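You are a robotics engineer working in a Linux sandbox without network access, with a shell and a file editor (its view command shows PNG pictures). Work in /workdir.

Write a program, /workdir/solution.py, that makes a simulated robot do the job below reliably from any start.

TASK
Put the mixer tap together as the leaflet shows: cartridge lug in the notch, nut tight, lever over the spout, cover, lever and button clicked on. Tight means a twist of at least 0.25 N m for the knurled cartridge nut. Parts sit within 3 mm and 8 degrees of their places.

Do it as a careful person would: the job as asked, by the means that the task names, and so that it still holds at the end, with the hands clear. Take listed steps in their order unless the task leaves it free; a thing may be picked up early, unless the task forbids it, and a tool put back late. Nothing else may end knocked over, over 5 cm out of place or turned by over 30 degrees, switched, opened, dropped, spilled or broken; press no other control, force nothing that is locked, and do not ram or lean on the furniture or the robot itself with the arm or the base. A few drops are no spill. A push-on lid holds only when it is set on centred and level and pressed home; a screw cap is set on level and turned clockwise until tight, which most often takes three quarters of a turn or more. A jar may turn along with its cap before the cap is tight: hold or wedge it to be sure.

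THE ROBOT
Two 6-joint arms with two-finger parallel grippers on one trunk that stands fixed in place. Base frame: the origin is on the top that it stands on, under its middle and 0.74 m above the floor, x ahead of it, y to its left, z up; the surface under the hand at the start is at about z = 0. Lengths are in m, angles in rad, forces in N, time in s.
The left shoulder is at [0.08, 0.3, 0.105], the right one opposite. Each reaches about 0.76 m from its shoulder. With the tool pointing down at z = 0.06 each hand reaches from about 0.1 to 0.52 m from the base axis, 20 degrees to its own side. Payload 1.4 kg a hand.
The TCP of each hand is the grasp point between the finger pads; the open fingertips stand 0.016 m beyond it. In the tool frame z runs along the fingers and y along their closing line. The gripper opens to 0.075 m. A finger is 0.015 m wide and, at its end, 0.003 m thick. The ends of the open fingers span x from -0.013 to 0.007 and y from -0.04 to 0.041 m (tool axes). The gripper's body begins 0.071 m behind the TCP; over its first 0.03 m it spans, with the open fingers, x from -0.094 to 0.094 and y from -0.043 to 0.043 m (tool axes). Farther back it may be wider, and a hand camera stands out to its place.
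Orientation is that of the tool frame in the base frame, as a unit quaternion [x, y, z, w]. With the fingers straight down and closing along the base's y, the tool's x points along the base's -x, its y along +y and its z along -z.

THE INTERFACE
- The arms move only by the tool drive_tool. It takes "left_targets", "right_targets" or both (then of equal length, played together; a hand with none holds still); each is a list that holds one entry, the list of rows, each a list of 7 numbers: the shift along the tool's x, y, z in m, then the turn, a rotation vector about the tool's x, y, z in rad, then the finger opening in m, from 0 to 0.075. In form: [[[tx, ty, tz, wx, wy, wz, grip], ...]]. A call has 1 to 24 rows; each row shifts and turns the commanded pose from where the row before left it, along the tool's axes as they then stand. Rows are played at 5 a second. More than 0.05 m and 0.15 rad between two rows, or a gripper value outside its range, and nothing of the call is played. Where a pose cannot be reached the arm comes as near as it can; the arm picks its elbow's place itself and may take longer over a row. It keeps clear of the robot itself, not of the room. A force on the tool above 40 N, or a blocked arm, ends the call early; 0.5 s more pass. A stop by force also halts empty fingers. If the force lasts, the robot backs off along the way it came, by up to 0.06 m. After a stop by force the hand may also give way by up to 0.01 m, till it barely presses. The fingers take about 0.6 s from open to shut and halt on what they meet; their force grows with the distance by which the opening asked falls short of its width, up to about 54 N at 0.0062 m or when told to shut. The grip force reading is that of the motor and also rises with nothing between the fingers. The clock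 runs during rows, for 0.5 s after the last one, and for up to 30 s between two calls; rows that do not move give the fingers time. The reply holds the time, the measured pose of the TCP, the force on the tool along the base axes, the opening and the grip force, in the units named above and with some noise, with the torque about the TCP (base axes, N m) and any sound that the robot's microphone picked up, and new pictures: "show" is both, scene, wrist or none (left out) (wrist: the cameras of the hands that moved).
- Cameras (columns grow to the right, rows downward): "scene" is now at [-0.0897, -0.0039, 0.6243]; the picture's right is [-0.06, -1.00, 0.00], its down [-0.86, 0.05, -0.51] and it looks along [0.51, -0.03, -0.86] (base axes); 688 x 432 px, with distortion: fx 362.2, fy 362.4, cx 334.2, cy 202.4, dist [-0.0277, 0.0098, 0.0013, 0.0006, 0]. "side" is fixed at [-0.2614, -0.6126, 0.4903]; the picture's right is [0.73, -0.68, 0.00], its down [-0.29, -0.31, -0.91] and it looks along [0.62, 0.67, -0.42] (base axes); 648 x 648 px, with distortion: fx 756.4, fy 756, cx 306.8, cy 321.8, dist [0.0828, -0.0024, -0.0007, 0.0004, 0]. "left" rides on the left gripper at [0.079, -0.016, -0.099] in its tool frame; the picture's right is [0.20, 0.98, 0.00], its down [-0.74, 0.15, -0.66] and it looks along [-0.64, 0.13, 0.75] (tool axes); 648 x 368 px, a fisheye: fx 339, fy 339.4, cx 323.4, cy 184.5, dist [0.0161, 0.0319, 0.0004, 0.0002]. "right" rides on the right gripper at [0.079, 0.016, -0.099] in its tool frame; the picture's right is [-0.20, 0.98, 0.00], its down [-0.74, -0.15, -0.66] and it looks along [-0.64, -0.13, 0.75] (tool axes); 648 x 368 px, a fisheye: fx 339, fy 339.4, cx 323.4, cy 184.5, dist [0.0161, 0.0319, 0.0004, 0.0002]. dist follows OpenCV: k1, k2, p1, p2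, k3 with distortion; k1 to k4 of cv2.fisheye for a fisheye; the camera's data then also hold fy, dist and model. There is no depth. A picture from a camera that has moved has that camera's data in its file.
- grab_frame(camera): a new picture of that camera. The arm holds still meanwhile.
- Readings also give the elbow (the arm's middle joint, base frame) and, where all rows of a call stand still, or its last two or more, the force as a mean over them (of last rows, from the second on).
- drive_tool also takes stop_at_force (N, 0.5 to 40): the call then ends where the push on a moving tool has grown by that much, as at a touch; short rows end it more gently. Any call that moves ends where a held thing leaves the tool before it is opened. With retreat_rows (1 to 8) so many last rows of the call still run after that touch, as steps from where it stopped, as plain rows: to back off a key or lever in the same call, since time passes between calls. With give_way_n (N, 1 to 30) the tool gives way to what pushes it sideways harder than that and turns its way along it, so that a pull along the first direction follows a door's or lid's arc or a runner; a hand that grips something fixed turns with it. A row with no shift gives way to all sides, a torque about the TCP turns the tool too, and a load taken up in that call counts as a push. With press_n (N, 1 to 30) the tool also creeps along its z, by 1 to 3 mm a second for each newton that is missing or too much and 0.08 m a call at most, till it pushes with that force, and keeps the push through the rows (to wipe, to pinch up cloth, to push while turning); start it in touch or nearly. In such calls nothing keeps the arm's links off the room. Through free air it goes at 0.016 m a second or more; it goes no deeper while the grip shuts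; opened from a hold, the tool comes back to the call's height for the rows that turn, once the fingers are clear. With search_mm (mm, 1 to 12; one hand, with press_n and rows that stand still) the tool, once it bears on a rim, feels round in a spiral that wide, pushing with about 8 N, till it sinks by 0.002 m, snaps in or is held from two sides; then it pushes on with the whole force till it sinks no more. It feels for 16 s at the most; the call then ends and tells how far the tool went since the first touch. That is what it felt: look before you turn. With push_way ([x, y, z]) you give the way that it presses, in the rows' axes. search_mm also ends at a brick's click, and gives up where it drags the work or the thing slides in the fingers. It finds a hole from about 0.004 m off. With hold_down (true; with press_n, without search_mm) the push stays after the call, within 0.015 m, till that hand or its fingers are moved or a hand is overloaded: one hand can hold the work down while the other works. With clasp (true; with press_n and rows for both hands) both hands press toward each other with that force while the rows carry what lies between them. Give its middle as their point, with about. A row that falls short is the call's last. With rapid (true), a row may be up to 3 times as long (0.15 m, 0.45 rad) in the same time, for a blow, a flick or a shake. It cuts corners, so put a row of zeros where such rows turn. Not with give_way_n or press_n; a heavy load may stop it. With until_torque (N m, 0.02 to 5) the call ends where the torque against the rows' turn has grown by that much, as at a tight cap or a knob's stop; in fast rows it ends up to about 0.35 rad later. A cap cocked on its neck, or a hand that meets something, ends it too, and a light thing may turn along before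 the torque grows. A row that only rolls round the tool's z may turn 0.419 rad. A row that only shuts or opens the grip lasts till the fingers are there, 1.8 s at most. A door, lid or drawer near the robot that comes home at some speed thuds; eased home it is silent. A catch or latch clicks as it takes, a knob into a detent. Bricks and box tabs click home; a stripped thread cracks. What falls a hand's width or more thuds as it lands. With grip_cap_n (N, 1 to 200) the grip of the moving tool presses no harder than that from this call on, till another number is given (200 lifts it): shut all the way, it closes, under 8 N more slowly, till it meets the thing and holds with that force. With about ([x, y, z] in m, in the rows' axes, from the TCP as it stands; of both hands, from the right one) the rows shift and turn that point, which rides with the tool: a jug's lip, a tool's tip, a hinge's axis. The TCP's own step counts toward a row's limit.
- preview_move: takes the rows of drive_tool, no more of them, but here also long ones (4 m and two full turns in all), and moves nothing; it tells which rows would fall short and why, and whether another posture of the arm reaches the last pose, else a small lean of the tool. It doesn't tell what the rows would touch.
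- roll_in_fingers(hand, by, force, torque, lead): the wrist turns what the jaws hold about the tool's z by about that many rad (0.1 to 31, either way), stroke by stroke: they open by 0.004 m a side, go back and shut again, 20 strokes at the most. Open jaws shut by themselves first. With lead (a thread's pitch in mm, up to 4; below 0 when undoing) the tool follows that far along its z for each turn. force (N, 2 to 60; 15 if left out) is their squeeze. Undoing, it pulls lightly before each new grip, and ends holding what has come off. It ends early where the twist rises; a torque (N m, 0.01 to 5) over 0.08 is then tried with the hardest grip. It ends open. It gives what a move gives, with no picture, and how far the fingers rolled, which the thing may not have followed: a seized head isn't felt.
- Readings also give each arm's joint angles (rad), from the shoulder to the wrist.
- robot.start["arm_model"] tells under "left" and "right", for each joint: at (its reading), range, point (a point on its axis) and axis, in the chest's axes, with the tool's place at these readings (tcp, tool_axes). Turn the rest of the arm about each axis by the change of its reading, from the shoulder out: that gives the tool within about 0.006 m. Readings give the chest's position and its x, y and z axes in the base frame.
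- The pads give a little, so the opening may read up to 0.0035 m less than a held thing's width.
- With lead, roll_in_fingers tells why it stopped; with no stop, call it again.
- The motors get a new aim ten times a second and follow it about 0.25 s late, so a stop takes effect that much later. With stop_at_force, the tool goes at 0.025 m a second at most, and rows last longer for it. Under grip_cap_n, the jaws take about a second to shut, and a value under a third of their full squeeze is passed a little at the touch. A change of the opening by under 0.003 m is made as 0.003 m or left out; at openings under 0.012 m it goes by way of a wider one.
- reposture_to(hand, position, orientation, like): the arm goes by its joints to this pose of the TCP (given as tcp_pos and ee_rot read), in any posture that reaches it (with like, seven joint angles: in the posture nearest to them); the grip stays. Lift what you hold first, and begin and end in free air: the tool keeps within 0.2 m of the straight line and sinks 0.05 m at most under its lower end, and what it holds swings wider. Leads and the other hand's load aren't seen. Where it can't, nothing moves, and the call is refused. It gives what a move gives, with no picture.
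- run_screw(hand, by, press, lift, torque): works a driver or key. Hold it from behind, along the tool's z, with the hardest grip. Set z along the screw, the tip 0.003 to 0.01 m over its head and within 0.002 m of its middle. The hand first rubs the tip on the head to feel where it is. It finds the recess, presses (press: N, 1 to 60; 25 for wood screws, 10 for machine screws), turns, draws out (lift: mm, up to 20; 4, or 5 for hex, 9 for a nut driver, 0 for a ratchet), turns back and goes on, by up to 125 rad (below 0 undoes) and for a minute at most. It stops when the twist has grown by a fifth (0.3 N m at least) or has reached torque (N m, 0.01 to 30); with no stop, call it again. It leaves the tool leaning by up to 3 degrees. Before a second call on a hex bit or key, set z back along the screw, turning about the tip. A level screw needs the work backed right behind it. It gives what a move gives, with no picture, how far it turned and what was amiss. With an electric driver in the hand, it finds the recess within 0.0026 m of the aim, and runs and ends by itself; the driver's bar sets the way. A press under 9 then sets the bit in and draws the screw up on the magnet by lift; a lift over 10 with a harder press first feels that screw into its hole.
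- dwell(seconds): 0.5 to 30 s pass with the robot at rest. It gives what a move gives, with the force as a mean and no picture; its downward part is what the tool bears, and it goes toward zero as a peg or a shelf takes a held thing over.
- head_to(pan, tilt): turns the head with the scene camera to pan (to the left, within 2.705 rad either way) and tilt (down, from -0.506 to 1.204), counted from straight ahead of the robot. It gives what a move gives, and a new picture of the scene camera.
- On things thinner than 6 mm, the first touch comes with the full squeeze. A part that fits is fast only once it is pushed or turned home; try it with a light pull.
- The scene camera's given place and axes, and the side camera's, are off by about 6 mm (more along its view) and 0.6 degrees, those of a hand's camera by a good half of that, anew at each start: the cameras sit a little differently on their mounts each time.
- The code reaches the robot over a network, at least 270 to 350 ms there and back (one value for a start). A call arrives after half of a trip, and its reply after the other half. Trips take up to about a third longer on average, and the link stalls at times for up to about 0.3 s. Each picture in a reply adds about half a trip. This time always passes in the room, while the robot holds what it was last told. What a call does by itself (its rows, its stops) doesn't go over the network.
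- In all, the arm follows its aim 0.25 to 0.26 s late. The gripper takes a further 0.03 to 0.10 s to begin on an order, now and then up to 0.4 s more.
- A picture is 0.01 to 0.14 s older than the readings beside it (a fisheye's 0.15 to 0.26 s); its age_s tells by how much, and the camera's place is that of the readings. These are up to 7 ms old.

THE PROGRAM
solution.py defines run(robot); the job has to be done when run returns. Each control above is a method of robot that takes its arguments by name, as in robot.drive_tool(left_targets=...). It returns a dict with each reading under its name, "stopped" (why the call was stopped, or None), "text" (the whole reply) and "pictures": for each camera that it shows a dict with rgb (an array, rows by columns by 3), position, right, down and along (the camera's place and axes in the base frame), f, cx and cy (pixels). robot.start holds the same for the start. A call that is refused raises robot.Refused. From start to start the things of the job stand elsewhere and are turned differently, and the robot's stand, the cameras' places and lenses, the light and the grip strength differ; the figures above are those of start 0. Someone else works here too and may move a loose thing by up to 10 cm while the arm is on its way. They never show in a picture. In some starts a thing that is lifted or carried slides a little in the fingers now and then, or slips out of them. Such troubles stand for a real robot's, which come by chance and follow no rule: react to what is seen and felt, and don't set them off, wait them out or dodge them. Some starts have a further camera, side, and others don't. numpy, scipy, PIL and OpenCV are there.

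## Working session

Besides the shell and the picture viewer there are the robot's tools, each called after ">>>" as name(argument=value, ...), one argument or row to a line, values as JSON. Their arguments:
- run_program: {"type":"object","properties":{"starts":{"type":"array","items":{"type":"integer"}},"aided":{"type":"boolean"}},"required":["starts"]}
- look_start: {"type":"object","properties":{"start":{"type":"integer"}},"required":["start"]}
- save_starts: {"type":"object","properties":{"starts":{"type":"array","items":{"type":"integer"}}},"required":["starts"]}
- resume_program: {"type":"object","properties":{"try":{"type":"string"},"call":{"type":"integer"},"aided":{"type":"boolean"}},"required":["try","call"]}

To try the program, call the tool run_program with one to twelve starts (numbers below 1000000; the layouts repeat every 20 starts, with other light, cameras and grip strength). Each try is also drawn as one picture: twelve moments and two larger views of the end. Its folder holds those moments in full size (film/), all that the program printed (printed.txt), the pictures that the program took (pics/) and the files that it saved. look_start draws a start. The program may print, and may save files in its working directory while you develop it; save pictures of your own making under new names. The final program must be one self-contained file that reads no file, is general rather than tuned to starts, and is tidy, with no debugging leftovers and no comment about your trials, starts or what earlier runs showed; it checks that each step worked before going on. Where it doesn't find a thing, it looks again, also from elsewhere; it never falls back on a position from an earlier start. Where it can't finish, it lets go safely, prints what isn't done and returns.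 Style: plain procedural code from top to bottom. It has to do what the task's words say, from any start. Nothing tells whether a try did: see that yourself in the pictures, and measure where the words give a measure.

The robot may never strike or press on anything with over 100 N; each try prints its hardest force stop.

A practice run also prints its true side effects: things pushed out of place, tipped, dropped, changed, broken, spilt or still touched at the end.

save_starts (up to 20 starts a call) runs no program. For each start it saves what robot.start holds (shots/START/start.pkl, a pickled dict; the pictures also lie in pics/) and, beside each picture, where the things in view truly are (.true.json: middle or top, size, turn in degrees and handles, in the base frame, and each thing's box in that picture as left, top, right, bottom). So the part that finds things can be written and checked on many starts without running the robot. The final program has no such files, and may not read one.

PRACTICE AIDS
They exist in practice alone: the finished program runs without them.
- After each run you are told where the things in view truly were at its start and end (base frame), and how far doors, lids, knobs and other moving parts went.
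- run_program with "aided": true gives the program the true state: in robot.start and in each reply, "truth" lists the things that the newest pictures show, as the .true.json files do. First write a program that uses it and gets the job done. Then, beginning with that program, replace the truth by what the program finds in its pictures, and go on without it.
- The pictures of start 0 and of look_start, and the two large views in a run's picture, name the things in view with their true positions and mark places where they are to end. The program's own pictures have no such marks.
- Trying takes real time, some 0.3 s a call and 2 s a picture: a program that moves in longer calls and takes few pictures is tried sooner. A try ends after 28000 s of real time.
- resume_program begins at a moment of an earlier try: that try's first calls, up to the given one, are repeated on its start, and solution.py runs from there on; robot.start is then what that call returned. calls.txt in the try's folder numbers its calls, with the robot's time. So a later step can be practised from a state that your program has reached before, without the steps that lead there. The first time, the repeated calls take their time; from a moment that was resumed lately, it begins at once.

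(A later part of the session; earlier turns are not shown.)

```bash
cd /workdir && cat src/d_*.py
```

```text
# ---------------------------------------------------------------- fitting the shapes to pictures

FOUND = 0.55  # the share of its edges that a thing has to show


def project(picture, points):
    """Pixels of points given in the camera's axes."""
    k = picture["dist"]
    x, y, z = np.moveaxis(points, -1, 0)
    r = np.hypot(x, y) + 1e-9
    if picture["model"] == "fisheye":
        t = np.minimum(np.arctan2(r, z), 1.6)
        t2 = t * t
        scale = t * (1 + t2 * (k[0] + t2 * (k[1] + t2 * (k[2] + t2 * k[3])))) / r
        u, v = x * scale, y * scale
    else:
        x, y = x / np.maximum(z, r / 2), y / np.maximum(z, r / 2)
        r2 = x * x + y * y
        scale = 1 + r2 * (k[0] + r2 * (k[1] + r2 * k[4]))
        u = x * scale + 2 * k[2] * x * y + k[3] * (r2 + 2 * x * x)
        v = y * scale + 2 * k[3] * x * y + k[2] * (r2 + 2 * y * y)
    return np.stack([u * picture["f"] + picture["cx"], v * picture["fy"] + picture["cy"]], -1)


def inside(picture, pixels, border=4):
    height, width = picture["rgb"].shape[:2]
    return np.all((pixels > border) & (pixels < [width - 1 - border, height - 1 - border]), -1)


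def colours(picture, pixels, blur):
    if blur not in picture:
        picture[blur] = cv2.GaussianBlur(picture["rgb"].astype(np.float32), (0, 0), blur)
    return cv2.remap(picture[blur], pixels.astype(np.float32), None, cv2.INTER_LINEAR, borderMode=cv2.BORDER_REPLICATE)


def unhidden(camera, name, points, eye=None):
    """Which of these points no other thing and no arm hides from the camera, where it is or from another place."""
    eye = pose(camera)[:3, 3] if eye is None else eye
    clear = np.ones(len(points), bool)
    for other in SHAPES:
        if other != name and other not in TRAYS and not missing(other):
            T = inv(pose(other))
            clear &= ~hidden(SHAPES[other], put(T, points), put(T, eye), -0.5 * MM)
    for hand in HANDS:
        if camera != hand + " camera":
            balls = arm_balls(hand, true_joints(hand), 0)[:ARM_BALLS]
            way, to = eye - points, balls[:, None, :3] - points
            along = np.sum(to * way, 2) / np.sum(way * way, 1)
            near = np.linalg.norm(to - along[..., None] * way, axis=2) < 1.6 * balls[:, 3:]
            clear &= ~np.any(near & (along > 0) & (along < 1), 0)
    return clear


def visible_edges(picture, camera, name, seen):
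    """The edge points of a shape that show if it has the pose `seen` in the camera's axes."""
    eye = inv(seen)[:3, 3]
    rows = outline(SHAPES[name], eye)
    rows = rows[inside(picture, project(picture, put(seen, rows[:, :3])))]
    if "fingers" not in name:
        rows = rows[~hidden(SHAPES[name], rows[:, :3], eye)]
    return rows[unhidden(camera, name, put(pose(camera) @ seen, rows[:, :3]))]


def edge_pixels(picture, views, d):
    """For views (pose, edge points) moved by d: the pixels, their outward normals, how they move with d, and tints."""
    out = []
    for i, (seen, rows) in enumerate(views):
        seen = seen @ nudge(d[6 * i:6 * i + 6])
        pixels = project(picture, put(seen, rows[:, :3]))
        step = np.stack([project(picture, put(seen, rows[:, :3] + 1e-5 * e)) - pixels for e in np.eye(3)], 2) / 1e-5
        normals = np.einsum("nij,nj->ni", step, rows[:, 3:6])[:, ::-1] * [1, -1]
        normals /= np.linalg.norm(normals, axis=1, keepdims=True) + 1e-9
        normals *= np.where(np.einsum("ni,nij,nj->n", normals, step, rows[:, 6:9]) < 0, -1, 1)[:, None]
        slope = np.zeros((len(rows), 2, len(d)))
        slope[..., 6 * i:6 * i + 6] = np.concatenate([step, np.cross(rows[:, None, :3], step)], 2)
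        out.append((pixels, normals, slope, rows[:, 10:]))
    return [np.concatenate(parts) for parts in zip(*out)]


def tint_agrees(inner, outer, tint):
    change = np.sum(np.log((inner + 12) / (outer + 12)) * tint, -1)
    return np.where(tint.any(-1), (change / 0.12).clip(0, 1), 1)


def edge_strength(picture, pixels, normals, tint, width):
    """How well the picture shows an edge at these pixels, give or take the width."""
    inner, outer = (colours(picture, pixels + s * width * normals, width / 2) for s in (-1, 1))
    contrast = np.sum((inner - outer) ** 2, -1) / ((inner + outer).mean(-1) / 2 + 40) ** 2
    return contrast / (contrast + 0.06) * tint_agrees(inner, outer, tint)


def probe(picture, pixels, normals, tint, reach):
    """The edges that the picture shows along each normal: their offsets and their strengths."""
    steps = np.arange(-reach - 3, reach + 3.1, 0.5)
    lines = pixels[:, None] + steps[:, None] * normals[:, None]
    profile = sum(colours(picture, lines + t * (normals[:, ::-1] * [1, -1])[:, None], 0.7) for t in (-1.2, 0, 1.2)) / 3
    slope = np.linalg.norm(profile[:, 2:] - profile[:, :-2], axis=2)
    a, b, c = slope[:, 4:-6], slope[:, 5:-5], slope[:, 6:-4]
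    contrast = (b / (profile[:, 6:-6].mean(2) + 40)) ** 2
    strength = np.where((b > a) & (b >= c), contrast / (contrast + 0.01), 0)
    offsets = steps[6:-6] + 0.25 * np.clip((c - a) / (2 * b - a - c + 1e-6), -1, 1)
    return offsets, strength * tint_agrees(profile[:, 1:-11], profile[:, 11:-1], tint[:, None])


def refine(picture, views, prior, d, widths):
    """Moves views onto the nearest edges. Gives a score, the move, the edges' information and which were found.

    Where the picture is burnt out, an edge counts as half found.
    """
    stiffness = np.linalg.inv(prior)
    pixels, normals, slope, tint = edge_pixels(picture, views, d)
    offsets, strength = probe(picture, pixels, normals, tint, int(2 * widths[0] + 2))
    J, step = np.einsum("ni,nij->nj", normals, slope), np.zeros(len(d))
    for width in np.repeat(widths, 3):
        near = strength * np.exp(-0.5 * ((offsets - (J @ step)[:, None]) / width) ** 2)
        total = near.sum(1) + 1e-12
        weight = total / (total + 0.15) / (2 * width ** 2)
        information = J.T @ (J * weight[:, None])
        step = np.linalg.solve(information + stiffness, J.T @ (weight * np.sum(near * offsets, 1) / total) - stiffness @ d)
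    d, burnt = d + step, colours(picture, pixels[None], 1.0)[0].min(1) > 235
    return np.log1p(total / 0.15).sum() - 0.7 * d @ stiffness @ d, d, information, np.maximum(total / (total + 0.15), burnt / 2)


def likely_moves(picture, views, prior, count=6):
    """Draws moves of the views from their prior and keeps those that best meet the picture's edges."""
    found = edge_pixels(picture, views, np.zeros(len(prior)))
    pixels, normals, slope, tint = (part[::len(part) // 160 + 1] for part in found)
    root = np.linalg.cholesky(prior)
    _, sizes, ways = np.linalg.svd((slope @ root).reshape(-1, len(prior)) / np.sqrt(len(pixels)), full_matrices=False)
    root, sizes = root @ ways[sizes > 0.2].T, sizes[sizes > 0.2]
    slope = (slope @ root).reshape(2 * len(pixels), -1).T
    draws, reach = np.zeros((1, len(sizes))), 1.6 * sizes.max(initial=0)
    while reach > 1.2:
        width = float(np.clip(np.round(reach / 3), 2, 5))
        scatter = np.minimum(reach / sizes, 1.6) * RANDOM.uniform(0.5, 1.2, (1000, 1))
        draws = np.vstack([draws, draws[np.arange(1000) % len(draws)] + RANDOM.normal(0, scatter)])
        moved = pixels + (draws @ slope).reshape(len(draws), -1, 2)
        score = edge_strength(picture, moved, normals, tint, width).sum(1) - 1.5 * np.linalg.norm(draws, axis=1)
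        kept = []
        for i in np.argsort(-score)[:150]:
            if len(kept) < 20 and np.all(np.linalg.norm((draws[kept] - draws[i]) * sizes, axis=1) > width):
                kept.append(i)
        draws, reach = draws[kept], min(reach / 2, 5.0)
    return [np.zeros(len(prior))] + list(draws[:count] @ root.T)


def match(picture, camera, names):
    """Fits things to a picture together. Gives how well each of their edge points was found, and what that teaches."""
    views = {name: (relative(name, camera), visible_edges(picture, camera, name, relative(name, camera)))
             for name in names if not missing(name)}
    names = [name for name in views if len(views[name][1]) >= 12]
    if not names:
        return {}, None
    views = [views[name] for name in names]
    G = np.vstack([relative_leverage(name, camera) for name in names])
    prior = G @ COVARIANCE @ G.T + np.kron(np.eye(len(names)), spread(0.2, 0.2, 0.15, 0.15))
    tries = [refine(picture, views, prior, d, (2.0, 1.3)) for d in likely_moves(picture, views, prior)]
    d = max(tries, key=lambda result: result[0])[1]
    for widths in ((1.3, 1.0), (0.8,)):
        views = [(seen, visible_edges(picture, camera, name, seen @ nudge(move)))
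                 for name, (seen, _), move in zip(names, views, d.reshape(-1, 6))]
        if not any(len(rows) for _, rows in views):
            return {}, None
        _, d, information, found = refine(picture, views, prior, d, widths)
    found = np.split(found, np.cumsum([len(rows) for _, rows in views]))
    return {name: credit(name, rows, each) for name, (_, rows), each in zip(names, views, found)}, (G, prior, d, information)


def share(found):
    return np.sum(found) / (len(found) + 1)


def credit(name, rows, found):
    """The lever's hub fits at any turn, so its edges count for little more than those of its blade."""
    blade = found[np.hypot(rows[:, 0], rows[:, 1]) > 0.0215]
    return found * min(1, (share(blade) + 0.1) / (share(found) + 1e-9)) if name == "lever" and len(blade) >= 10 else found


def fit(picture, camera, names):
    """Learns from those of the things that show where they are believed to be. Gives the edge points found of each."""
    found, lesson = match(picture, camera, names)
    worst = min(found, key=lambda name: share(found[name]), default=None)
    if worst and share(found[worst]) < FOUND:
        return {**found, **fit(picture, camera, [name for name in found if name != worst])}
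    if lesson:
        learn(*lesson)
    return found


# ---------------------------------------------------------------- searching

def floor_at(places):
    """The height of the table, tray or slab under each of these places."""
    height = np.zeros(len(places))
    for name, top in zip((*TRAYS, "tap"), (TRAY_FLOOR, TRAY_FLOOR, SLAB_TOP)):
        planes, local = SHAPES[name]["blocks"][0], put(inv(pose(name)), places[:, :3] * [1, 1, 0] + [0, 0, 0.002])
        height[(local @ planes[:, :3].T + planes[:, 3]).max(1) < 0] = top
    return height


def showing(name, eye):
    rows = outline(SHAPES[name], eye)
    return rows[~hidden(SHAPES[name], rows[:, :3], eye)]


def placed(points, places):
    """The points, turned and shifted to each of the places (x, y, z, yaw)."""
    return points @ Rotation.from_euler("z", places[:, 3:]).as_matrix().transpose(0, 2, 1) + places[:, None, :3]


def place_scores(picture, camera, name, rest, places, count, width):
    """How well so many edge points meet the picture, for a thing that rests at each of the places."""
    toward, into = pose(camera)[:3, 3] - places[:, :3], inv(pose(camera))
    away, scores = np.linalg.norm(toward, axis=1), np.zeros(len(places))
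    sides = np.round(np.c_[wrap(np.arctan2(toward[:, 1], toward[:, 0]) - places[:, 3]), np.arcsin(toward[:, 2] / away)] / 0.35)
    for side in np.unique(sides, axis=0):
        alike = np.flatnonzero(np.all(sides == side, 1))
        eye = inv(rest) @ turn(2, side[0] * 0.35) @ turn(1, -side[1] * 0.35) @ shift(np.median(away[alike]))
        rows = showing(name, eye[:3, 3])
        rows = rows[np.linspace(0, len(rows) - 1, min(count, len(rows))).astype(int)]
        for batch in np.array_split(alike, len(alike) // 4000 + 1):
            pixels, along, out = (project(picture, put(into, placed(put(rest, rows[:, :3] + step), places[batch])))
                                  for step in (0, MM * rows[:, 3:6], MM * rows[:, 6:9]))
            normals = (along - pixels)[..., ::-1] * [1, -1]
            normals *= np.where(np.sum(normals * (out - pixels), 2, keepdims=True) < 0, -1, 1)
            normals /= np.linalg.norm(normals, axis=2, keepdims=True) + 1e-9
            scores[batch] = np.mean(edge_strength(picture, pixels, normals, rows[:, 10:], width) * inside(picture, pixels), 1)
    return scores


def painted(picture, camera, name, rest, places):
    """Whether the picture shows a part's colour where the part would be, for each of the places."""
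    if name not in PAINT or not len(places):
        return np.ones(len(places), bool)
    radius, height, colour, leeway = PAINT[name]
    points = placed(put(rest, ring(radius, height)[::2, :3]), places)
    seen = np.log(colours(picture, project(picture, put(inv(pose(camera)), points)), 0.7) + 12)
    return np.linalg.norm(np.median(seen[..., ::2] - seen[..., 1:2], 1) - colour, axis=1) < leeway


def search_area(name):
    """The ranges of x and y in which a thing is sought: a tray on its side of the robot, the rest before the leaflet."""
    if name in TRAYS:
        return (0.12, 0.6), (0, 0.55) if name == "left tray" else (-0.55, 0)
    x, y = NOW["leaflet"]
    return (0.07, x), (y - 0.45, y + 0.45)


def candidates(picture, camera, name, rest):
    """The poses at which a thing, resting in this way, best meets the picture."""
    pitch, turns = (4 if name in PARTS else 12) * MM, name not in PARTS or name in KEYED or lying(rest)
    places = np.stack(np.meshgrid(*(np.arange(*ends, pitch) for ends in search_area(name)), 0, 0), -1).reshape(-1, 4)
    places = places[inside(picture, project(picture, put(inv(pose(camera)), places[:, :3])))]
    if name in PARTS and len(places):
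        places[:, 2] = floor_at(places)
        places = places[np.linalg.norm(places[:, :3] - pose(camera)[:3, 3], axis=1) < 0.42]
        for other in ("tap", *PARTS):
            places = places[distance(SHAPES[other], put(inv(pose(other)), places[:, :3] + [0, 0, 0.008])) > 0.004]
        places = places[unhidden(camera, name, places[:, :3] + [0, 0, 0.012])]
    toward = pose(camera)[:2, 3] - places[:, :2]
    places[:, 3] = np.arctan2(toward[:, 1], toward[:, 0])
    places = [places + [0, 0, 0, 0.35 * i] for i in range(18 if turns else 1)]
    places = np.vstack([some[painted(picture, camera, name, rest, some)] for some in places])
    if not len(places):
        return []
    size = picture["f"] * pitch / np.median(np.linalg.norm(places[:, :3] - pose(camera)[:3, 3], axis=1))
    for step, count, keep in ((1, 24, 150), (0.5, 60, 30), (0.25, 150, 5)):
        if step < 1:
            scatter = step * np.array([pitch, pitch, 0, 0.35 * turns])
            places = np.repeat(places, 30, 0) + RANDOM.normal(0, scatter, (30 * len(places), 4))
        scores = place_scores(picture, camera, name, rest, places, count, float(np.clip(np.round(0.7 * size * step), 2, 7)))
        kept = []
        for i in np.argsort(-scores)[:3000]:
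            apart = np.c_[(places[kept, :2] - places[i, :2]) / pitch, wrap(places[kept, 3] - places[i, 3]) / 0.35]
            if len(kept) < keep and np.all(np.linalg.norm(apart, axis=1) > 0.6 / step):
                kept.append(i)
        places = places[kept]
    return [upright(*place) @ rest for place in places]


def suppose(name, T, across):
    """Believes a thing to be at a pose: lying, perched on the tap, standing (the rod in its stand) or tilted on a rim.

    Gives the shapes that are there.
    """
    if lying(T):
        A = adjoint(inv(T) @ shift(*T[:3, 3]))
        believe(name, None, T, A @ spread(across, 3, 4, 6) @ A.T)
    elif T[2, 3] > 1.5 * SLAB_TOP:
        believe(name, "tap", inv(pose("tap")) @ T, spread(2, 3, 7, 10))
    elif name in PARTS and name != "rod" and np.ptp(floor_at(put(T, ring(WIDTH[name] / MM / 2 + 10, 0)[:, :3]))):
        believe(name, None, T @ shift(z=0.003), spread(max(across, 7), 4, 10, 6))
    else:
        names = [name, "rod stand"] if name == "rod" else [name]
        for each in names:
            believe(each, None, T, spread(across, 0.3, 0.2, 6))
        return names
    return [name]


def search(picture, camera, name):
    """Seeks a missing thing all over a picture.

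    A part has to show more clearly in an unlikely place, and where it was believed to be in vain before.
    """
    def near_loss(T):
        return any(np.linalg.norm(T[:2, 3] - place[:2]) < 0.12 for place in LOST_AT[name])

    beliefs, best, poses = remember(), (0, None), candidates(picture, camera, name, np.eye(4))
    if name in ROLLING and LOST_AT[name]:
        poses += candidates(picture, camera, name, on_its_side(name))
    if name in PARTS and near_loss(pose("tap")):
        poses += [pose("tap") @ seat(name, height) for height in np.arange(SEAT[name], RIM[name] + 0.002, 0.005)]
    for T in poses:
        likely = name not in PARTS or near_loss(T) or floor_at(T[None, :3, 3])[0] == TRAY_FLOOR
        in_vain = sum(np.linalg.norm(T[:3, 3] - place) < 0.02 for place in LOST_AT[name][1:])
        names = suppose(name, T, 3)
        found = np.hstack([[], *match(picture, camera, names)[0].values()])
        whole = sum(len(showing(each, relative(camera, each)[:3, 3])) for each in names)
        worth = np.sum(found - 0.45) / whole - (0.16 if likely else 0.25) - 0.02 * in_vain - 0.03 * lying(T)
        best = (worth, T) if worth > best[0] else best
        recall(beliefs)
    T = best[1]
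    if T is not None and share(fit(picture, camera, suppose(name, T, 5 if lying(T) else 40)).get(name, [])) < FOUND:
        recall(beliefs)


def track(picture, camera, name):
    """Fits a held part, which may have slid between the pads."""
    loosen(name, spread(0.2, 0.2, 0.3, 0.3))
    beliefs, firm = remember(), match(picture, camera, [name])[0].get(name, [])
    A = adjoint(inv(LOCAL[name]))
    loosen(name, A @ np.diag(np.array([3 * MM, 0.5 * MM, 4 * MM, 1 * DEG, 8 * DEG, 2 * DEG]) ** 2) @ A.T)
    if len(firm) < 22 or share(match(picture, camera, [name])[0].get(name, [])) < share(firm) + 0.08:
        recall(beliefs)
    return fit(picture, camera, [name])


def photograph(camera):
    return NOW["robot"].grab_frame(camera=camera)["pictures"][camera]


def look(camera, needed=None, picture=None):
    """Learns from all that a picture shows, notes what is gone from its place and seeks what is missing.

    The thing that is needed has to show. Parts are too small for the scene camera to find.
    """
    picture, camera = picture or photograph(camera), camera + " camera"
    found = fit(picture, camera, [name for name in THINGS if PARENT[name] not in HANDS])
    for name in PARTS:
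        if PARENT[name] in HANDS and camera != "scene camera":
            found.update(track(picture, camera, name))
    gone = []
    for name in THINGS:
        if PARENT[name] is None and not missing(name):
            edges = np.hstack([[], *(found[each] for each in found if name in (each, PARENT[each]))])
            in_view = len(edges) > 0.5 * len(showing(name, relative(camera, name)[:3, 3]))
            if share(edges) < (0.5 if name == needed else 0.35 * in_view):
                gone.append(name)
    for name in gone:
        lose(name)
    for name in filter(missing, TRAYS):
        search(picture, camera, name)
    if not any(map(missing, TRAYS)):
        NOW["leaflet"] = (pose(TRAYS[0]) + pose(TRAYS[1]))[:2, 3] / 2 + [0.147, 0]
    if "leaflet" in NOW and missing("tap"):
        search(picture, camera, "tap")
    if camera != "scene camera" and not missing("tap"):
        for name in filter(missing, PARTS):
            search(picture, camera, name)
    if needed in gone:
        raise Trouble(f"the {needed} is not where it was")
    return found
```

```bash
cd /workdir && cat src/e_*.py src/f_*.py
```

```text
# ---------------------------------------------------------------- keeping clear

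LINK_BALLS = np.array([[0, 0, 0, -70, 60], [0, 0, 0, 0, 62]] + [[1, 0, 0, z, 46] for z in (60, 110, 160, 210, 264)]
                      + [[2, 20, 0, 45, 48]] + [[2, x, 0, 60, 36] for x in (75, 120, 165, 205)]
                      + [[3, 0, 0, 0, 42], [3, 0, 0, -70, 42], [3, 48, 0, -70, 50], [5, 0, 0, -45, 38],
                         [6, 79, 0, -99, 26]])  # link, place, radius
ARM_BALLS = len(LINK_BALLS)
BODY_BALLS = np.array([[x, y, -90, 26] for x in (-70, -40, -5) for y in (-22, 22)] + [[40, 0, -108, 20]])
FINGER_BALLS = np.array([[1, 1, 11, 5], [-3, 2, 0, 8], [-14, 3, -12, 10], [-2, 3, -16, 10], [-6, 8, -38, 14],
                         [-34, 6, -38, 16], [-6, 11, -60, 16], [-44, 10, -60, 18], [-76, 11, -62, 18]])
POLE = np.array([[0.03 - 0.2 * z, 0, z, 0.065 if z < 0.1 else 0.04] for z in np.arange(0.02, 0.62, 0.05)])
FOOT_PLATES = np.array([[0.07, y + aside, 0.04, 0.055] for y in (-0.3, 0.3) for aside in (-0.08, 0, 0.08)])


def other_hand(hand):
    return HANDS[hand == "left"]


def held_by(hand):
    return next((name for name in PARTS if PARENT[name] == hand), None)


def load_balls(name):
    """Balls that fill a part, in its own axes."""
    balls = [[0, 0, z, outer] for _, _, outer, z0, z1 in SHAPES[name]["tubes"]
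             for z in np.linspace(min(z0 + outer / 2, z1), max(z1 - outer / 2, z0), 2)]
    return np.array(balls + [[x * MM, 0, 19 * MM, 11 * MM] for x in (35, 55, 76) if name == "lever"])


def arm_balls(hand, q, opening, load=None):
    frames = links(hand, q)
    balls = [np.r_[put(frames[link], np.array(rest[:3]) * MM), rest[3] * MM] for link, *rest in LINK_BALLS.tolist()]
    fingers = FINGER_BALLS * MM + [0, opening / 2, 0, 0]
    own = np.vstack([BODY_BALLS * MM, fingers, fingers * [1, -1, 1, 1]])
    if load:
        carried = load_balls(load[0])
        own = np.vstack([own, np.c_[put(load[1], carried[:, :3]), carried[:, 3]]])
    return np.vstack([balls, np.c_[put(frames[6], own[:, :3]), own[:, 3]]])


def load_of(hand):
    name = held_by(hand)
    return name and (name, LOCAL[name])


def gap(some, others):
    return (np.linalg.norm(some[:, None, :3] - others[:, :3], axis=2) - some[:, 3:] - others[:, 3]).min()


def surroundings(hand, skip=(), alone=False):
    """What an arm has to keep clear of: the things that no hand holds, the robot's trunk and the other arm."""
    things = [(SHAPES[name], inv(pose(name))) for name in ("tap", "rod stand", *PARTS)
              if name not in skip and PARENT[name] not in HANDS]
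    other = other_hand(hand)
    balls = arm_balls(other, true_joints(other), NOW[other + " opening"], load_of(other))
    return things, np.vstack([POLE, FOOT_PLATES, balls[:2] if alone else balls + [0, 0, 0, 0.03]])


def safe_floor():
    """The height that the hands keep above: that of the tallest thing whose place is not known."""
    return 0.1 if missing("tap") or missing("rod stand") else 0.06 if any(map(missing, PARTS)) else TRAY_FLOOR


def clearance(hand, q, opening, around, load=None, floor=0.0):
    """The room between an arm and: the floor (for all but the fingertips, a tray's rim), the robot, the postures that
    the robot would not take, the leaflet that leans back behind the trays, and each thing."""
    balls = arm_balls(hand, q, opening, load)
    moving, radius = balls[5:, :3], balls[5:, 3]
    rim = 0.013 * (np.linalg.norm(moving - tool_at(hand, q)[:3, 3], axis=1) > 0.04 + opening / 4)
    x, y = NOW.get("leaflet", (1, 0))
    before = (x + 0.7 * moving[:, 2] - moving[:, 0]) / np.hypot(1, 0.7)
    beside = np.maximum(np.abs(moving[:, 1] - y) - 0.215, moving[:, 2] - 0.27)
    return np.array([(moving[:, 2] - radius - rim).min() - floor, gap(balls[5:], around[1]), gap(balls[15:], balls[:6]) - 0.018,
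                     min((0.3 * np.abs(q - barred).max() - 0.04 for barred in NOW[hand + " barred"]), default=1),
                     (np.maximum(before, beside) - radius).min(),
                     *((distance(model, put(T, moving)) - radius).min() for model, T in around[0])])


def route(hand, goal, room=0.025):
    """Joint waypoints to a goal. Near either end the room may be as small as it is there."""
    start, around, floor = true_joints(hand), surroundings(hand), safe_floor()
    opening = max(NOW[hand + " opening"], NOW[hand + " grip"])

    def free(q):
        return clearance(hand, q, opening, around, load_of(hand), floor)

    def needed(q):
        return np.minimum(room, np.minimum(*(there + 0.04 * np.abs(q - end).max() for end, there in ends)))

    def open_way(a, b):
        way = np.linspace(a, b, int(np.abs(a - b).max() / 0.05) + 2)
        return all(np.all(free(q) > needed(q)) for q in RANDOM.permutation(way))

    ends = [(q, free(q) - 0.002) for q in (start, goal)]
    if open_way(start, goal):
        return [goal]
    for size in (0.15, 0.3, 0.5, 0.8):
        lift = [0, -size / 2, -size / 2, 0, 0, 0]
        ways = [[np.clip(q + lift + RANDOM.normal(0, size / 2, 6), LOWEST + 0.1, HIGHEST - 0.1) for q in middles]
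                for middles in ([(start + goal) / 2], [start], [goal], [start, goal]) for _ in range(30)]
        for way in sorted(ways, key=lambda w: np.linalg.norm(np.diff([start, *w, goal], axis=0), axis=1).sum()):
            if all(map(open_way, [start] + way, way + [goal])):
                return way + [goal]
    raise Trouble(f"the {hand} arm finds no free way")


# ---------------------------------------------------------------- moving
# The joints stick: they trail their aim by DRAG, and a short kick of the aim beyond BREAKAWAY makes them creep.
# Both grow with the lever of the arm's weight.

DRAG = np.array([0.45, 1.0, 0.9, 0.95, 0.95, 1.05]) * DEG
SAG = np.array([0, 0.25, 0.1, 0, 0, 0]) * DEG
BREAKAWAY = {hand: np.array([[1.05, 2.1, 1.8, 1.8, 1.55, 1.4], [0.9, 1.9, 1.45, 1.25, 1.55, 1.45]]) * DEG for hand in HANDS}


def extra_lever(hand, q):
    """How much farther than usual the TCP stands out from each joint."""
    return np.minimum(-point_jacobian(hand, q)[2] - [0, 0.33, 0.28, 0.04, 0, 0], 0.13)


def drag(hand, q):
    return np.maximum(DRAG + extra_lever(hand, q) * [0, 3.3 * DEG, 0, 0, 0, 0], 0.4 * DEG)


def steps_to(hand, q):
    """The steps of the tool, each short enough for a row, that take the arm's aim to these joint readings."""
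    here, goal = tool_at(hand, NOW[hand + " aim"]), tool_at(hand, q)
    d = twist(inv(here) @ goal)
    count = int(max(np.linalg.norm(d[:3]) / 0.048, np.linalg.norm(d[3:]) / 0.145)) + 1
    way = [between(here, goal, i / count) for i in range(count + 1)]
    return [twist(inv(a) @ b).tolist() for a, b in zip(way, way[1:])]


def play(hand, aims, grip=None, **options):
    """Leads the arm's aim through these joint readings, at least one row for each."""
    NOW[hand + " grip"] = grip = float(np.clip(NOW[hand + " grip"] if grip is None else grip, 0, 0.075))
    rows = []
    for q in np.clip(aims, LOWEST, HIGHEST):
        rows += [[*step, grip] for step in steps_to(hand, q)]
        NOW[hand + " aim"] = q
    for first in range(0, len(rows), 24):
        reply = NOW["robot"].drive_tool(**{hand + "_targets": [rows[first:first + 24]]}, **options)
        take_reply(reply)
        name, fell_short = held_by(hand), "out of reach" in reply["text"]
        if "snap" in reply["text"]:
            NOW["clicked"] = name
        if fell_short:
            NOW[hand + " barred"].append(true_joints(hand))
        if fell_short or reply["stopped"]:
            NOW[hand + " aim"], NOW[hand + " stopped"] = NOW[hand + " joints"], True
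            if name:
                take_reply(NOW["robot"].dwell(seconds=1.5))
        if name and NOW[hand + " opening"] < WIDTH[name] - 0.006:
            lose(name)
            raise Trouble(f"the {name} slipped out of the fingers")
        if fell_short or reply["stopped"]:
            raise Trouble(f"the {hand} arm was stopped ({reply['stopped'] or 'out of reach'})")


def restate_aim(hand):
    """After a stop the arm's aim is only roughly known, so it is set anew once the hand is in free air."""
    NOW[hand + " aim"] = np.clip(rest(hand), LOWEST + 0.02, HIGHEST - 0.02)
    T = read_pose(hand, NOW[hand + " aim"])
    try:
        take_reply(NOW["robot"].reposture_to(hand=hand, position=T[:3, 3].tolist(), like=NOW["reply"][hand + "_joint angles"],
                                             orientation=Rotation.from_matrix(T[:3, :3]).as_quat().tolist()))
    except NOW["robot"].Refused:
        pass


def rest(hand):
    """The aim at which the joints stay where they are."""
    return NOW[hand + " joints"] - SAG


def set_grip(hand, opening, **options):
    play(hand, [NOW[hand + " aim"]] * 2, opening, **options)


def aim_for(hand, q):
    """The aim that brings a joint without friction to these true angles."""
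    return q - yielding(hand, q) - joint_error(hand) - SAG


def follow(hand, path, grip=None):
    """Moves through true joint angles, with the aim so far ahead as the joints drag. Where the arm then stands tells
    where its aim really is."""
    if np.isnan(path).any():
        raise Trouble(f"the {hand} arm cannot reach there")
    way = np.clip(np.diff([true_joints(hand), *path], axis=0) / (0.15 * DEG), -1, 1)
    aims = np.array([aim_for(hand, q) for q in path]) + way * BACKLASH * np.eye(6)[0]
    leads = aims + way * drag(hand, path[-1])
    play(hand, [*leads, leads[-1], aims[-1]], grip)
    miss = np.clip(rest(hand) - aims[-1], -0.75 * DEG, 0.75 * DEG) * np.abs(way[-1])
    NOW[hand + " aim"] = NOW[hand + " aim"] + 0.22 * miss


def travel(hand, goal, grip=None, room=0.025):
    """Goes to true joint angles by a free way."""
    if joint_room(goal) < -0.1:
        raise Trouble(f"the {hand} arm cannot reach there")
    if NOW.pop(hand + " stopped", False):
        restate_aim(hand)
    path, a = [], true_joints(hand)
    for b in route(hand, goal, room):
        for count in range(1, 80):
            way = np.linspace(a, b, count + 1)
            steps = np.array([twist(inv(tool_at(hand, p)) @ tool_at(hand, q)) for p, q in zip(way, way[1:])])
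            if np.linalg.norm(steps[:, :3], axis=1).max() < 0.036 and np.linalg.norm(steps[:, 3:], axis=1).max() < 0.11:
                break
        path, a = path + list(way[1:]), b
    if len(path) > 1:
        path.insert(-1, 0.3 * path[-2] + 0.7 * path[-1])
    follow(hand, path, grip)


def glide(hand, goal, step=0.008):
    """Moves the tool along a straight line."""
    start = pose(hand)
    d = twist(inv(start) @ goal)
    count = int(max(np.linalg.norm(d[:3]) / step, np.linalg.norm(d[3:]) / 0.06)) + 1
    follow(hand, [joints_near(hand, between(start, goal, (i + 1) / count)) for i in range(count)])


def kick(hand, wanted):
    """Makes the joints creep by these small angles, and learns how hard each has to be kicked."""
    before, way = NOW[hand + " joints"], np.sign(wanted) * (np.abs(wanted) > 0.04 * DEG)
    wanted *= min(1, 0.9 * DEG / np.abs(wanted).max())
    wanted[0] += abs(way[0]) * NOW[hand + " slack"] + way[0] * BACKLASH
    entry = (way > 0).astype(int), np.arange(6)
    needed = BREAKAWAY[hand][entry] + extra_lever(hand, before) * ([0, 5, 3, 5, 0, 0] - 3 * way) * DEG
    lead = way * np.maximum(needed, 0.5 * DEG) + np.abs(way) * wanted / 0.6
    for joint in np.argsort(np.abs(wanted))[:-1]:
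        if len(steps_to(hand, rest(hand) + lead)) > 1:
            lead[joint] = way[joint] = wanted[joint] = 0
    play(hand, [rest(hand) + lead, rest(hand) + wanted])
    short = way * (wanted - NOW[hand + " joints"] + before)
    BREAKAWAY[hand][entry] = np.clip(BREAKAWAY[hand][entry] + np.clip(0.5 * short, -0.3 * DEG, 0.12 * DEG), DRAG, 3.2 * DRAG)


def settle(hand, goal, within, rounds, point=np.eye(4)):
    """Creeps until a frame that rides on the tool has the goal pose, minding its place more than its turn.

    Gives how far it then is from there, in the base's axes.
    """
    for _ in range(rounds):
        here = pose(hand) @ point
        scale = np.array([1, 1, 0.7, 0.05, 0.05, 0.05])
        miss = twist(inv(here) @ goal) * scale
        if np.linalg.norm(miss) < within:
            break
        J = scale[:, None] * (adjoint(inv(here)) @ jacobian(hand, true_joints(hand)))
        cost = np.diag([0.02, 0.02, 0.02, 0.008, 0.008, 0.004]) * min(1, 1.5 * MM / np.linalg.norm(miss))
        kick(hand, np.linalg.solve(J.T @ J + cost ** 2, J.T @ miss))
    return (pose(hand) @ point - goal)[:3, 3]


STIFFNESS = np.array([70, 80, 80, 15, 15, 15])  # N m for each radian by which a joint lags its aim


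def bear(hand, tools, spot, force, hold=2, **options):
    """Leads the tool through these poses while it pushes down at a spot with this force."""
    path = np.array([joints_for(hand, tool) for tool in tools])
    way = np.clip(np.diff(path, axis=0, prepend=path[:1]) / (0.15 * DEG), -1, 1)
    load = np.r_[0, 0, -force, -force * spot[1], force * spot[0], 0]
    aims = [aim_for(hand, q) + jacobian(hand, q).T @ load / STIFFNESS for q in path]
    play(hand, [*(aims + way * 0.85 * DRAG)] + aims[-1:] * hold, **options)


# ---------------------------------------------------------------- choosing grips and views

def by_part(*values, unit=MM):
    return {name: np.multiply(value, unit) for name, value in zip(PARTS, values)}


#                  seal, cartridge, nut, cover, lever, button, rod
TIPS = by_part(5.5, 29, 8, 12, 7, 3, 82)  # the height of the fingertips on the part
WIDTH = by_part(34.5, 24.2, 50.4, 57.2, 42, 19, 13.4)  # its width there
SQUEEZE = by_part(25, 40, 25, 200, 200, 200, 200, unit=1)  # the most that the fingers press on it, in newtons
RIM = by_part(112, 112, 154, 154, 154, 169, 72)  # the height on the tap at which its foot meets the first rim
RELEASE = by_part(108.5, 96, 107.5, 100, 138, 163, 58)  # that at which it is let go
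SEAT = by_part(84, 96, 108, 100, 138, 163, 35)  # that at which it comes to rest
TUBE = -44 * MM
PARKED = {hand: np.array([side * 0.35, -0.1, 1.1, 1.35, 0, 0]) for hand, side in zip(HANDS, (1, -1))}


def seat(name, height):
    """The pose on the tap of a part whose foot is at this height."""
    return shift(TUBE if name == "rod" else 0, 0, height)


def grip_frame(name, yaw, lean):
    """The pose of a leaning tool in the axes of the part that it holds."""
    height = TIPS[name] + 0.005 * np.cos(lean) + max(0.0055 * np.sin(lean) + 0.001, -0.009 * np.sin(lean))
    return upright(0, 0, height, yaw) @ turn(1, -lean) @ DOWN @ shift(-0.002, 0, -0.010)


def open_for(name, play_room):
    return min(WIDTH[name] + play_room, 0.075)


def ease(hand, tool, rise, opening, around):
    """How comfortably an arm holds a pose and rises from it: above 0 where it has room to spare."""
    joints = [joints_for(hand, shift(z=z) @ tool) for z in (0, rise)]
    room = (min(map(joint_room, joints)) - 0.07) / 0.23
    if room < -0.3:
        return -1.0
    free = (min(clearance(hand, q, opening, around, floor=-0.005).min() for q in joints) - 0.002) / 0.01
    low, high = sorted((min(room, 1), min(free, 1)))
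    return low * (1 + 0.3 * max(high, 0))


def ease_to_take(hand, name, tool, around):
    return ease(hand, tool, 0.045, open_for(name, 0.026), around)


def best_goal(hand, name, grip, goals, around):
    """The ease and the one of these poses at which a hand with this grip best lets a part go."""
    rises = [RIM[name] + 0.015 - goal[2, 3] if goal[2, 3] > 0.04 else 0.045 for goal in goals]
    eases = [ease(hand, goal @ grip, rise, open_for(name, 0.01), around) for goal, rise in zip(goals, rises)]
    return max(zip(eases, goals), key=lambda option: option[0], default=(-1.0, None))


def turned_every_way(T):
    return [T @ turn(2, yaw * DEG) for yaw in range(0, 360, 10)]


def goals_on_tap(name):
    T = pose("tap") @ seat(name, RELEASE[name])
    return [T] if name in KEYED else turned_every_way(T)


def grips(name, place):
    """The grips for a part that has this pose, each with its slant. One that lies is taken slantwise from its top end,
    so that the hand can turn it upright, or else by its thick foot, to be laid down in a better place."""
    if not lying(place):
        return [(lean, grip_frame(name, yaw, lean)) for lean in np.arange(10, 56, 5) * DEG
                for yaw in np.arange(0, 360, 10) * DEG if name != "lever" or abs(np.sin(yaw)) < 0.55]
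    down, foot = np.arctan2(-place[2, 1], -place[2, 0]), min(0, 0.008 - TIPS[name])
    return [(lean / 2 + abs(roll), shift(z=foot * (lean > 1.1)) @ grip_frame(name, down + roll + yaw, side * lean))
            for lean in np.r_[45:61:5, 70:131:10] * DEG for side, yaw in ((1, 0), (-1, np.pi))
            for roll in np.array([0, 12, -12, 24, -24]) * DEG]


def choose_grip(name, place, goals):
    """The worth, hand and grip that do best for bringing a part from a pose to one of the goals."""
    best = 0, None, None
    for hand in HANDS:
        around, put_ease = surroundings(hand, skip=(name,), alone=True), {}
        for slant, grip in grips(name, place):
            take_ease = ease_to_take(hand, name, place @ grip, around)
            if take_ease > 0 and take_ease + 1.63 - slant > best[0]:
                if slant not in put_ease or name in KEYED or lying(place):
                    put_ease[slant] = best_goal(hand, name, grip, goals, around)[0]
                worth = min(take_ease, put_ease[slant]) + 0.1 * max(take_ease, put_ease[slant]) + 1.5 - slant
                if put_ease[slant] > 0 and worth > best[0]:
                    best = worth, hand, grip
    return best


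def free_spots(name):
    """For each tray, the place on it with the most room for a part; for the rod, its stand."""
    if name == "rod":
        return [pose("rod stand")]
    spots = []
    for tray in TRAYS:
        grid = put(pose(tray), np.array([(x, y, 15) for x in (-50, -25, 0, 25, 50) for y in (-30, 0, 30)]) * MM)
        room = np.min([distance(model, put(T, grid)) for model, T in surroundings("left", skip=(name,))[0]], 0)
        best = np.argmax(np.minimum(room, 0.11) - 0.2 * np.linalg.norm(grid - pose(tray)[:3, 3], axis=1))
        spots.append(shift(*grid[best, :2], TRAY_FLOOR))
    return spots


def standing_places(name):
    return [T for spot in free_spots(name) for T in turned_every_way(spot)]


def best_starts(name, places, goals, nearly):
    """The places from which a part can be brought to one of the goals nearly as well as from the best."""
    worths = [choose_grip(name, place, goals)[0] for place in places]
    return [place for place, worth in zip(places, worths) if worth > nearly * max(worths)]


def stopovers(name):
    """Standing places on the way to the tap."""
    places = [spot @ turn(2, yaw * DEG) for spot in free_spots(name) for yaw in range(0, 360, 30 if name in KEYED else 360)]
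    places = best_starts(name, places, goals_on_tap(name), 0.75)
    return places if name in KEYED else [T for place in places for T in turned_every_way(place)]


def lying_stopovers(name):
    """Lying places on the way to a standing one."""
    places = standing_places(name)
    return best_starts(name, [T @ on_its_side(name) for T in places[::3] if name in ROLLING], places, 0.6)


def viewing_joints(hand, spot, away, worth):
    """Joint angles at which a hand's camera sees a spot past its fingers, from about this far away.

    Among the poses with room around them it takes the one of most worth(way, q), `way` pointing to the camera.
    Where the spot is too near the arm's foot, the camera is aimed beyond it.
    """
    around, floor = surroundings(hand), safe_floor()
    for beyond in (0, 0.05, 0.1):
        draws, options = RANDOM.uniform((-np.pi, 0.15, -1.5, 0.9, 0.05), (np.pi, 1.4, 1.5, 1.5, 0.3), (5000, 5)), []
        for bearing, height, roll, far, aside in draws:
            toward = shift(beyond) @ upright(*spot, bearing) @ turn(1, np.pi / 2 + height) @ turn(2, np.pi / 2 + roll)
            q = joints_for(hand, toward @ shift(z=-far * away) @ turn(0, -aside) @ inv(LOCAL[hand + " camera"]))
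            if joint_room(q) > 0.1:
                options.append((worth(-toward[:3, 2], q) - far, q))
        for _, q in sorted(options, key=lambda option: -option[0]):
            if clearance(hand, q, 0.075, around, floor=floor).min() > 0.03:
                return q
    raise Trouble(f"the {hand} hand finds no viewpoint")
```

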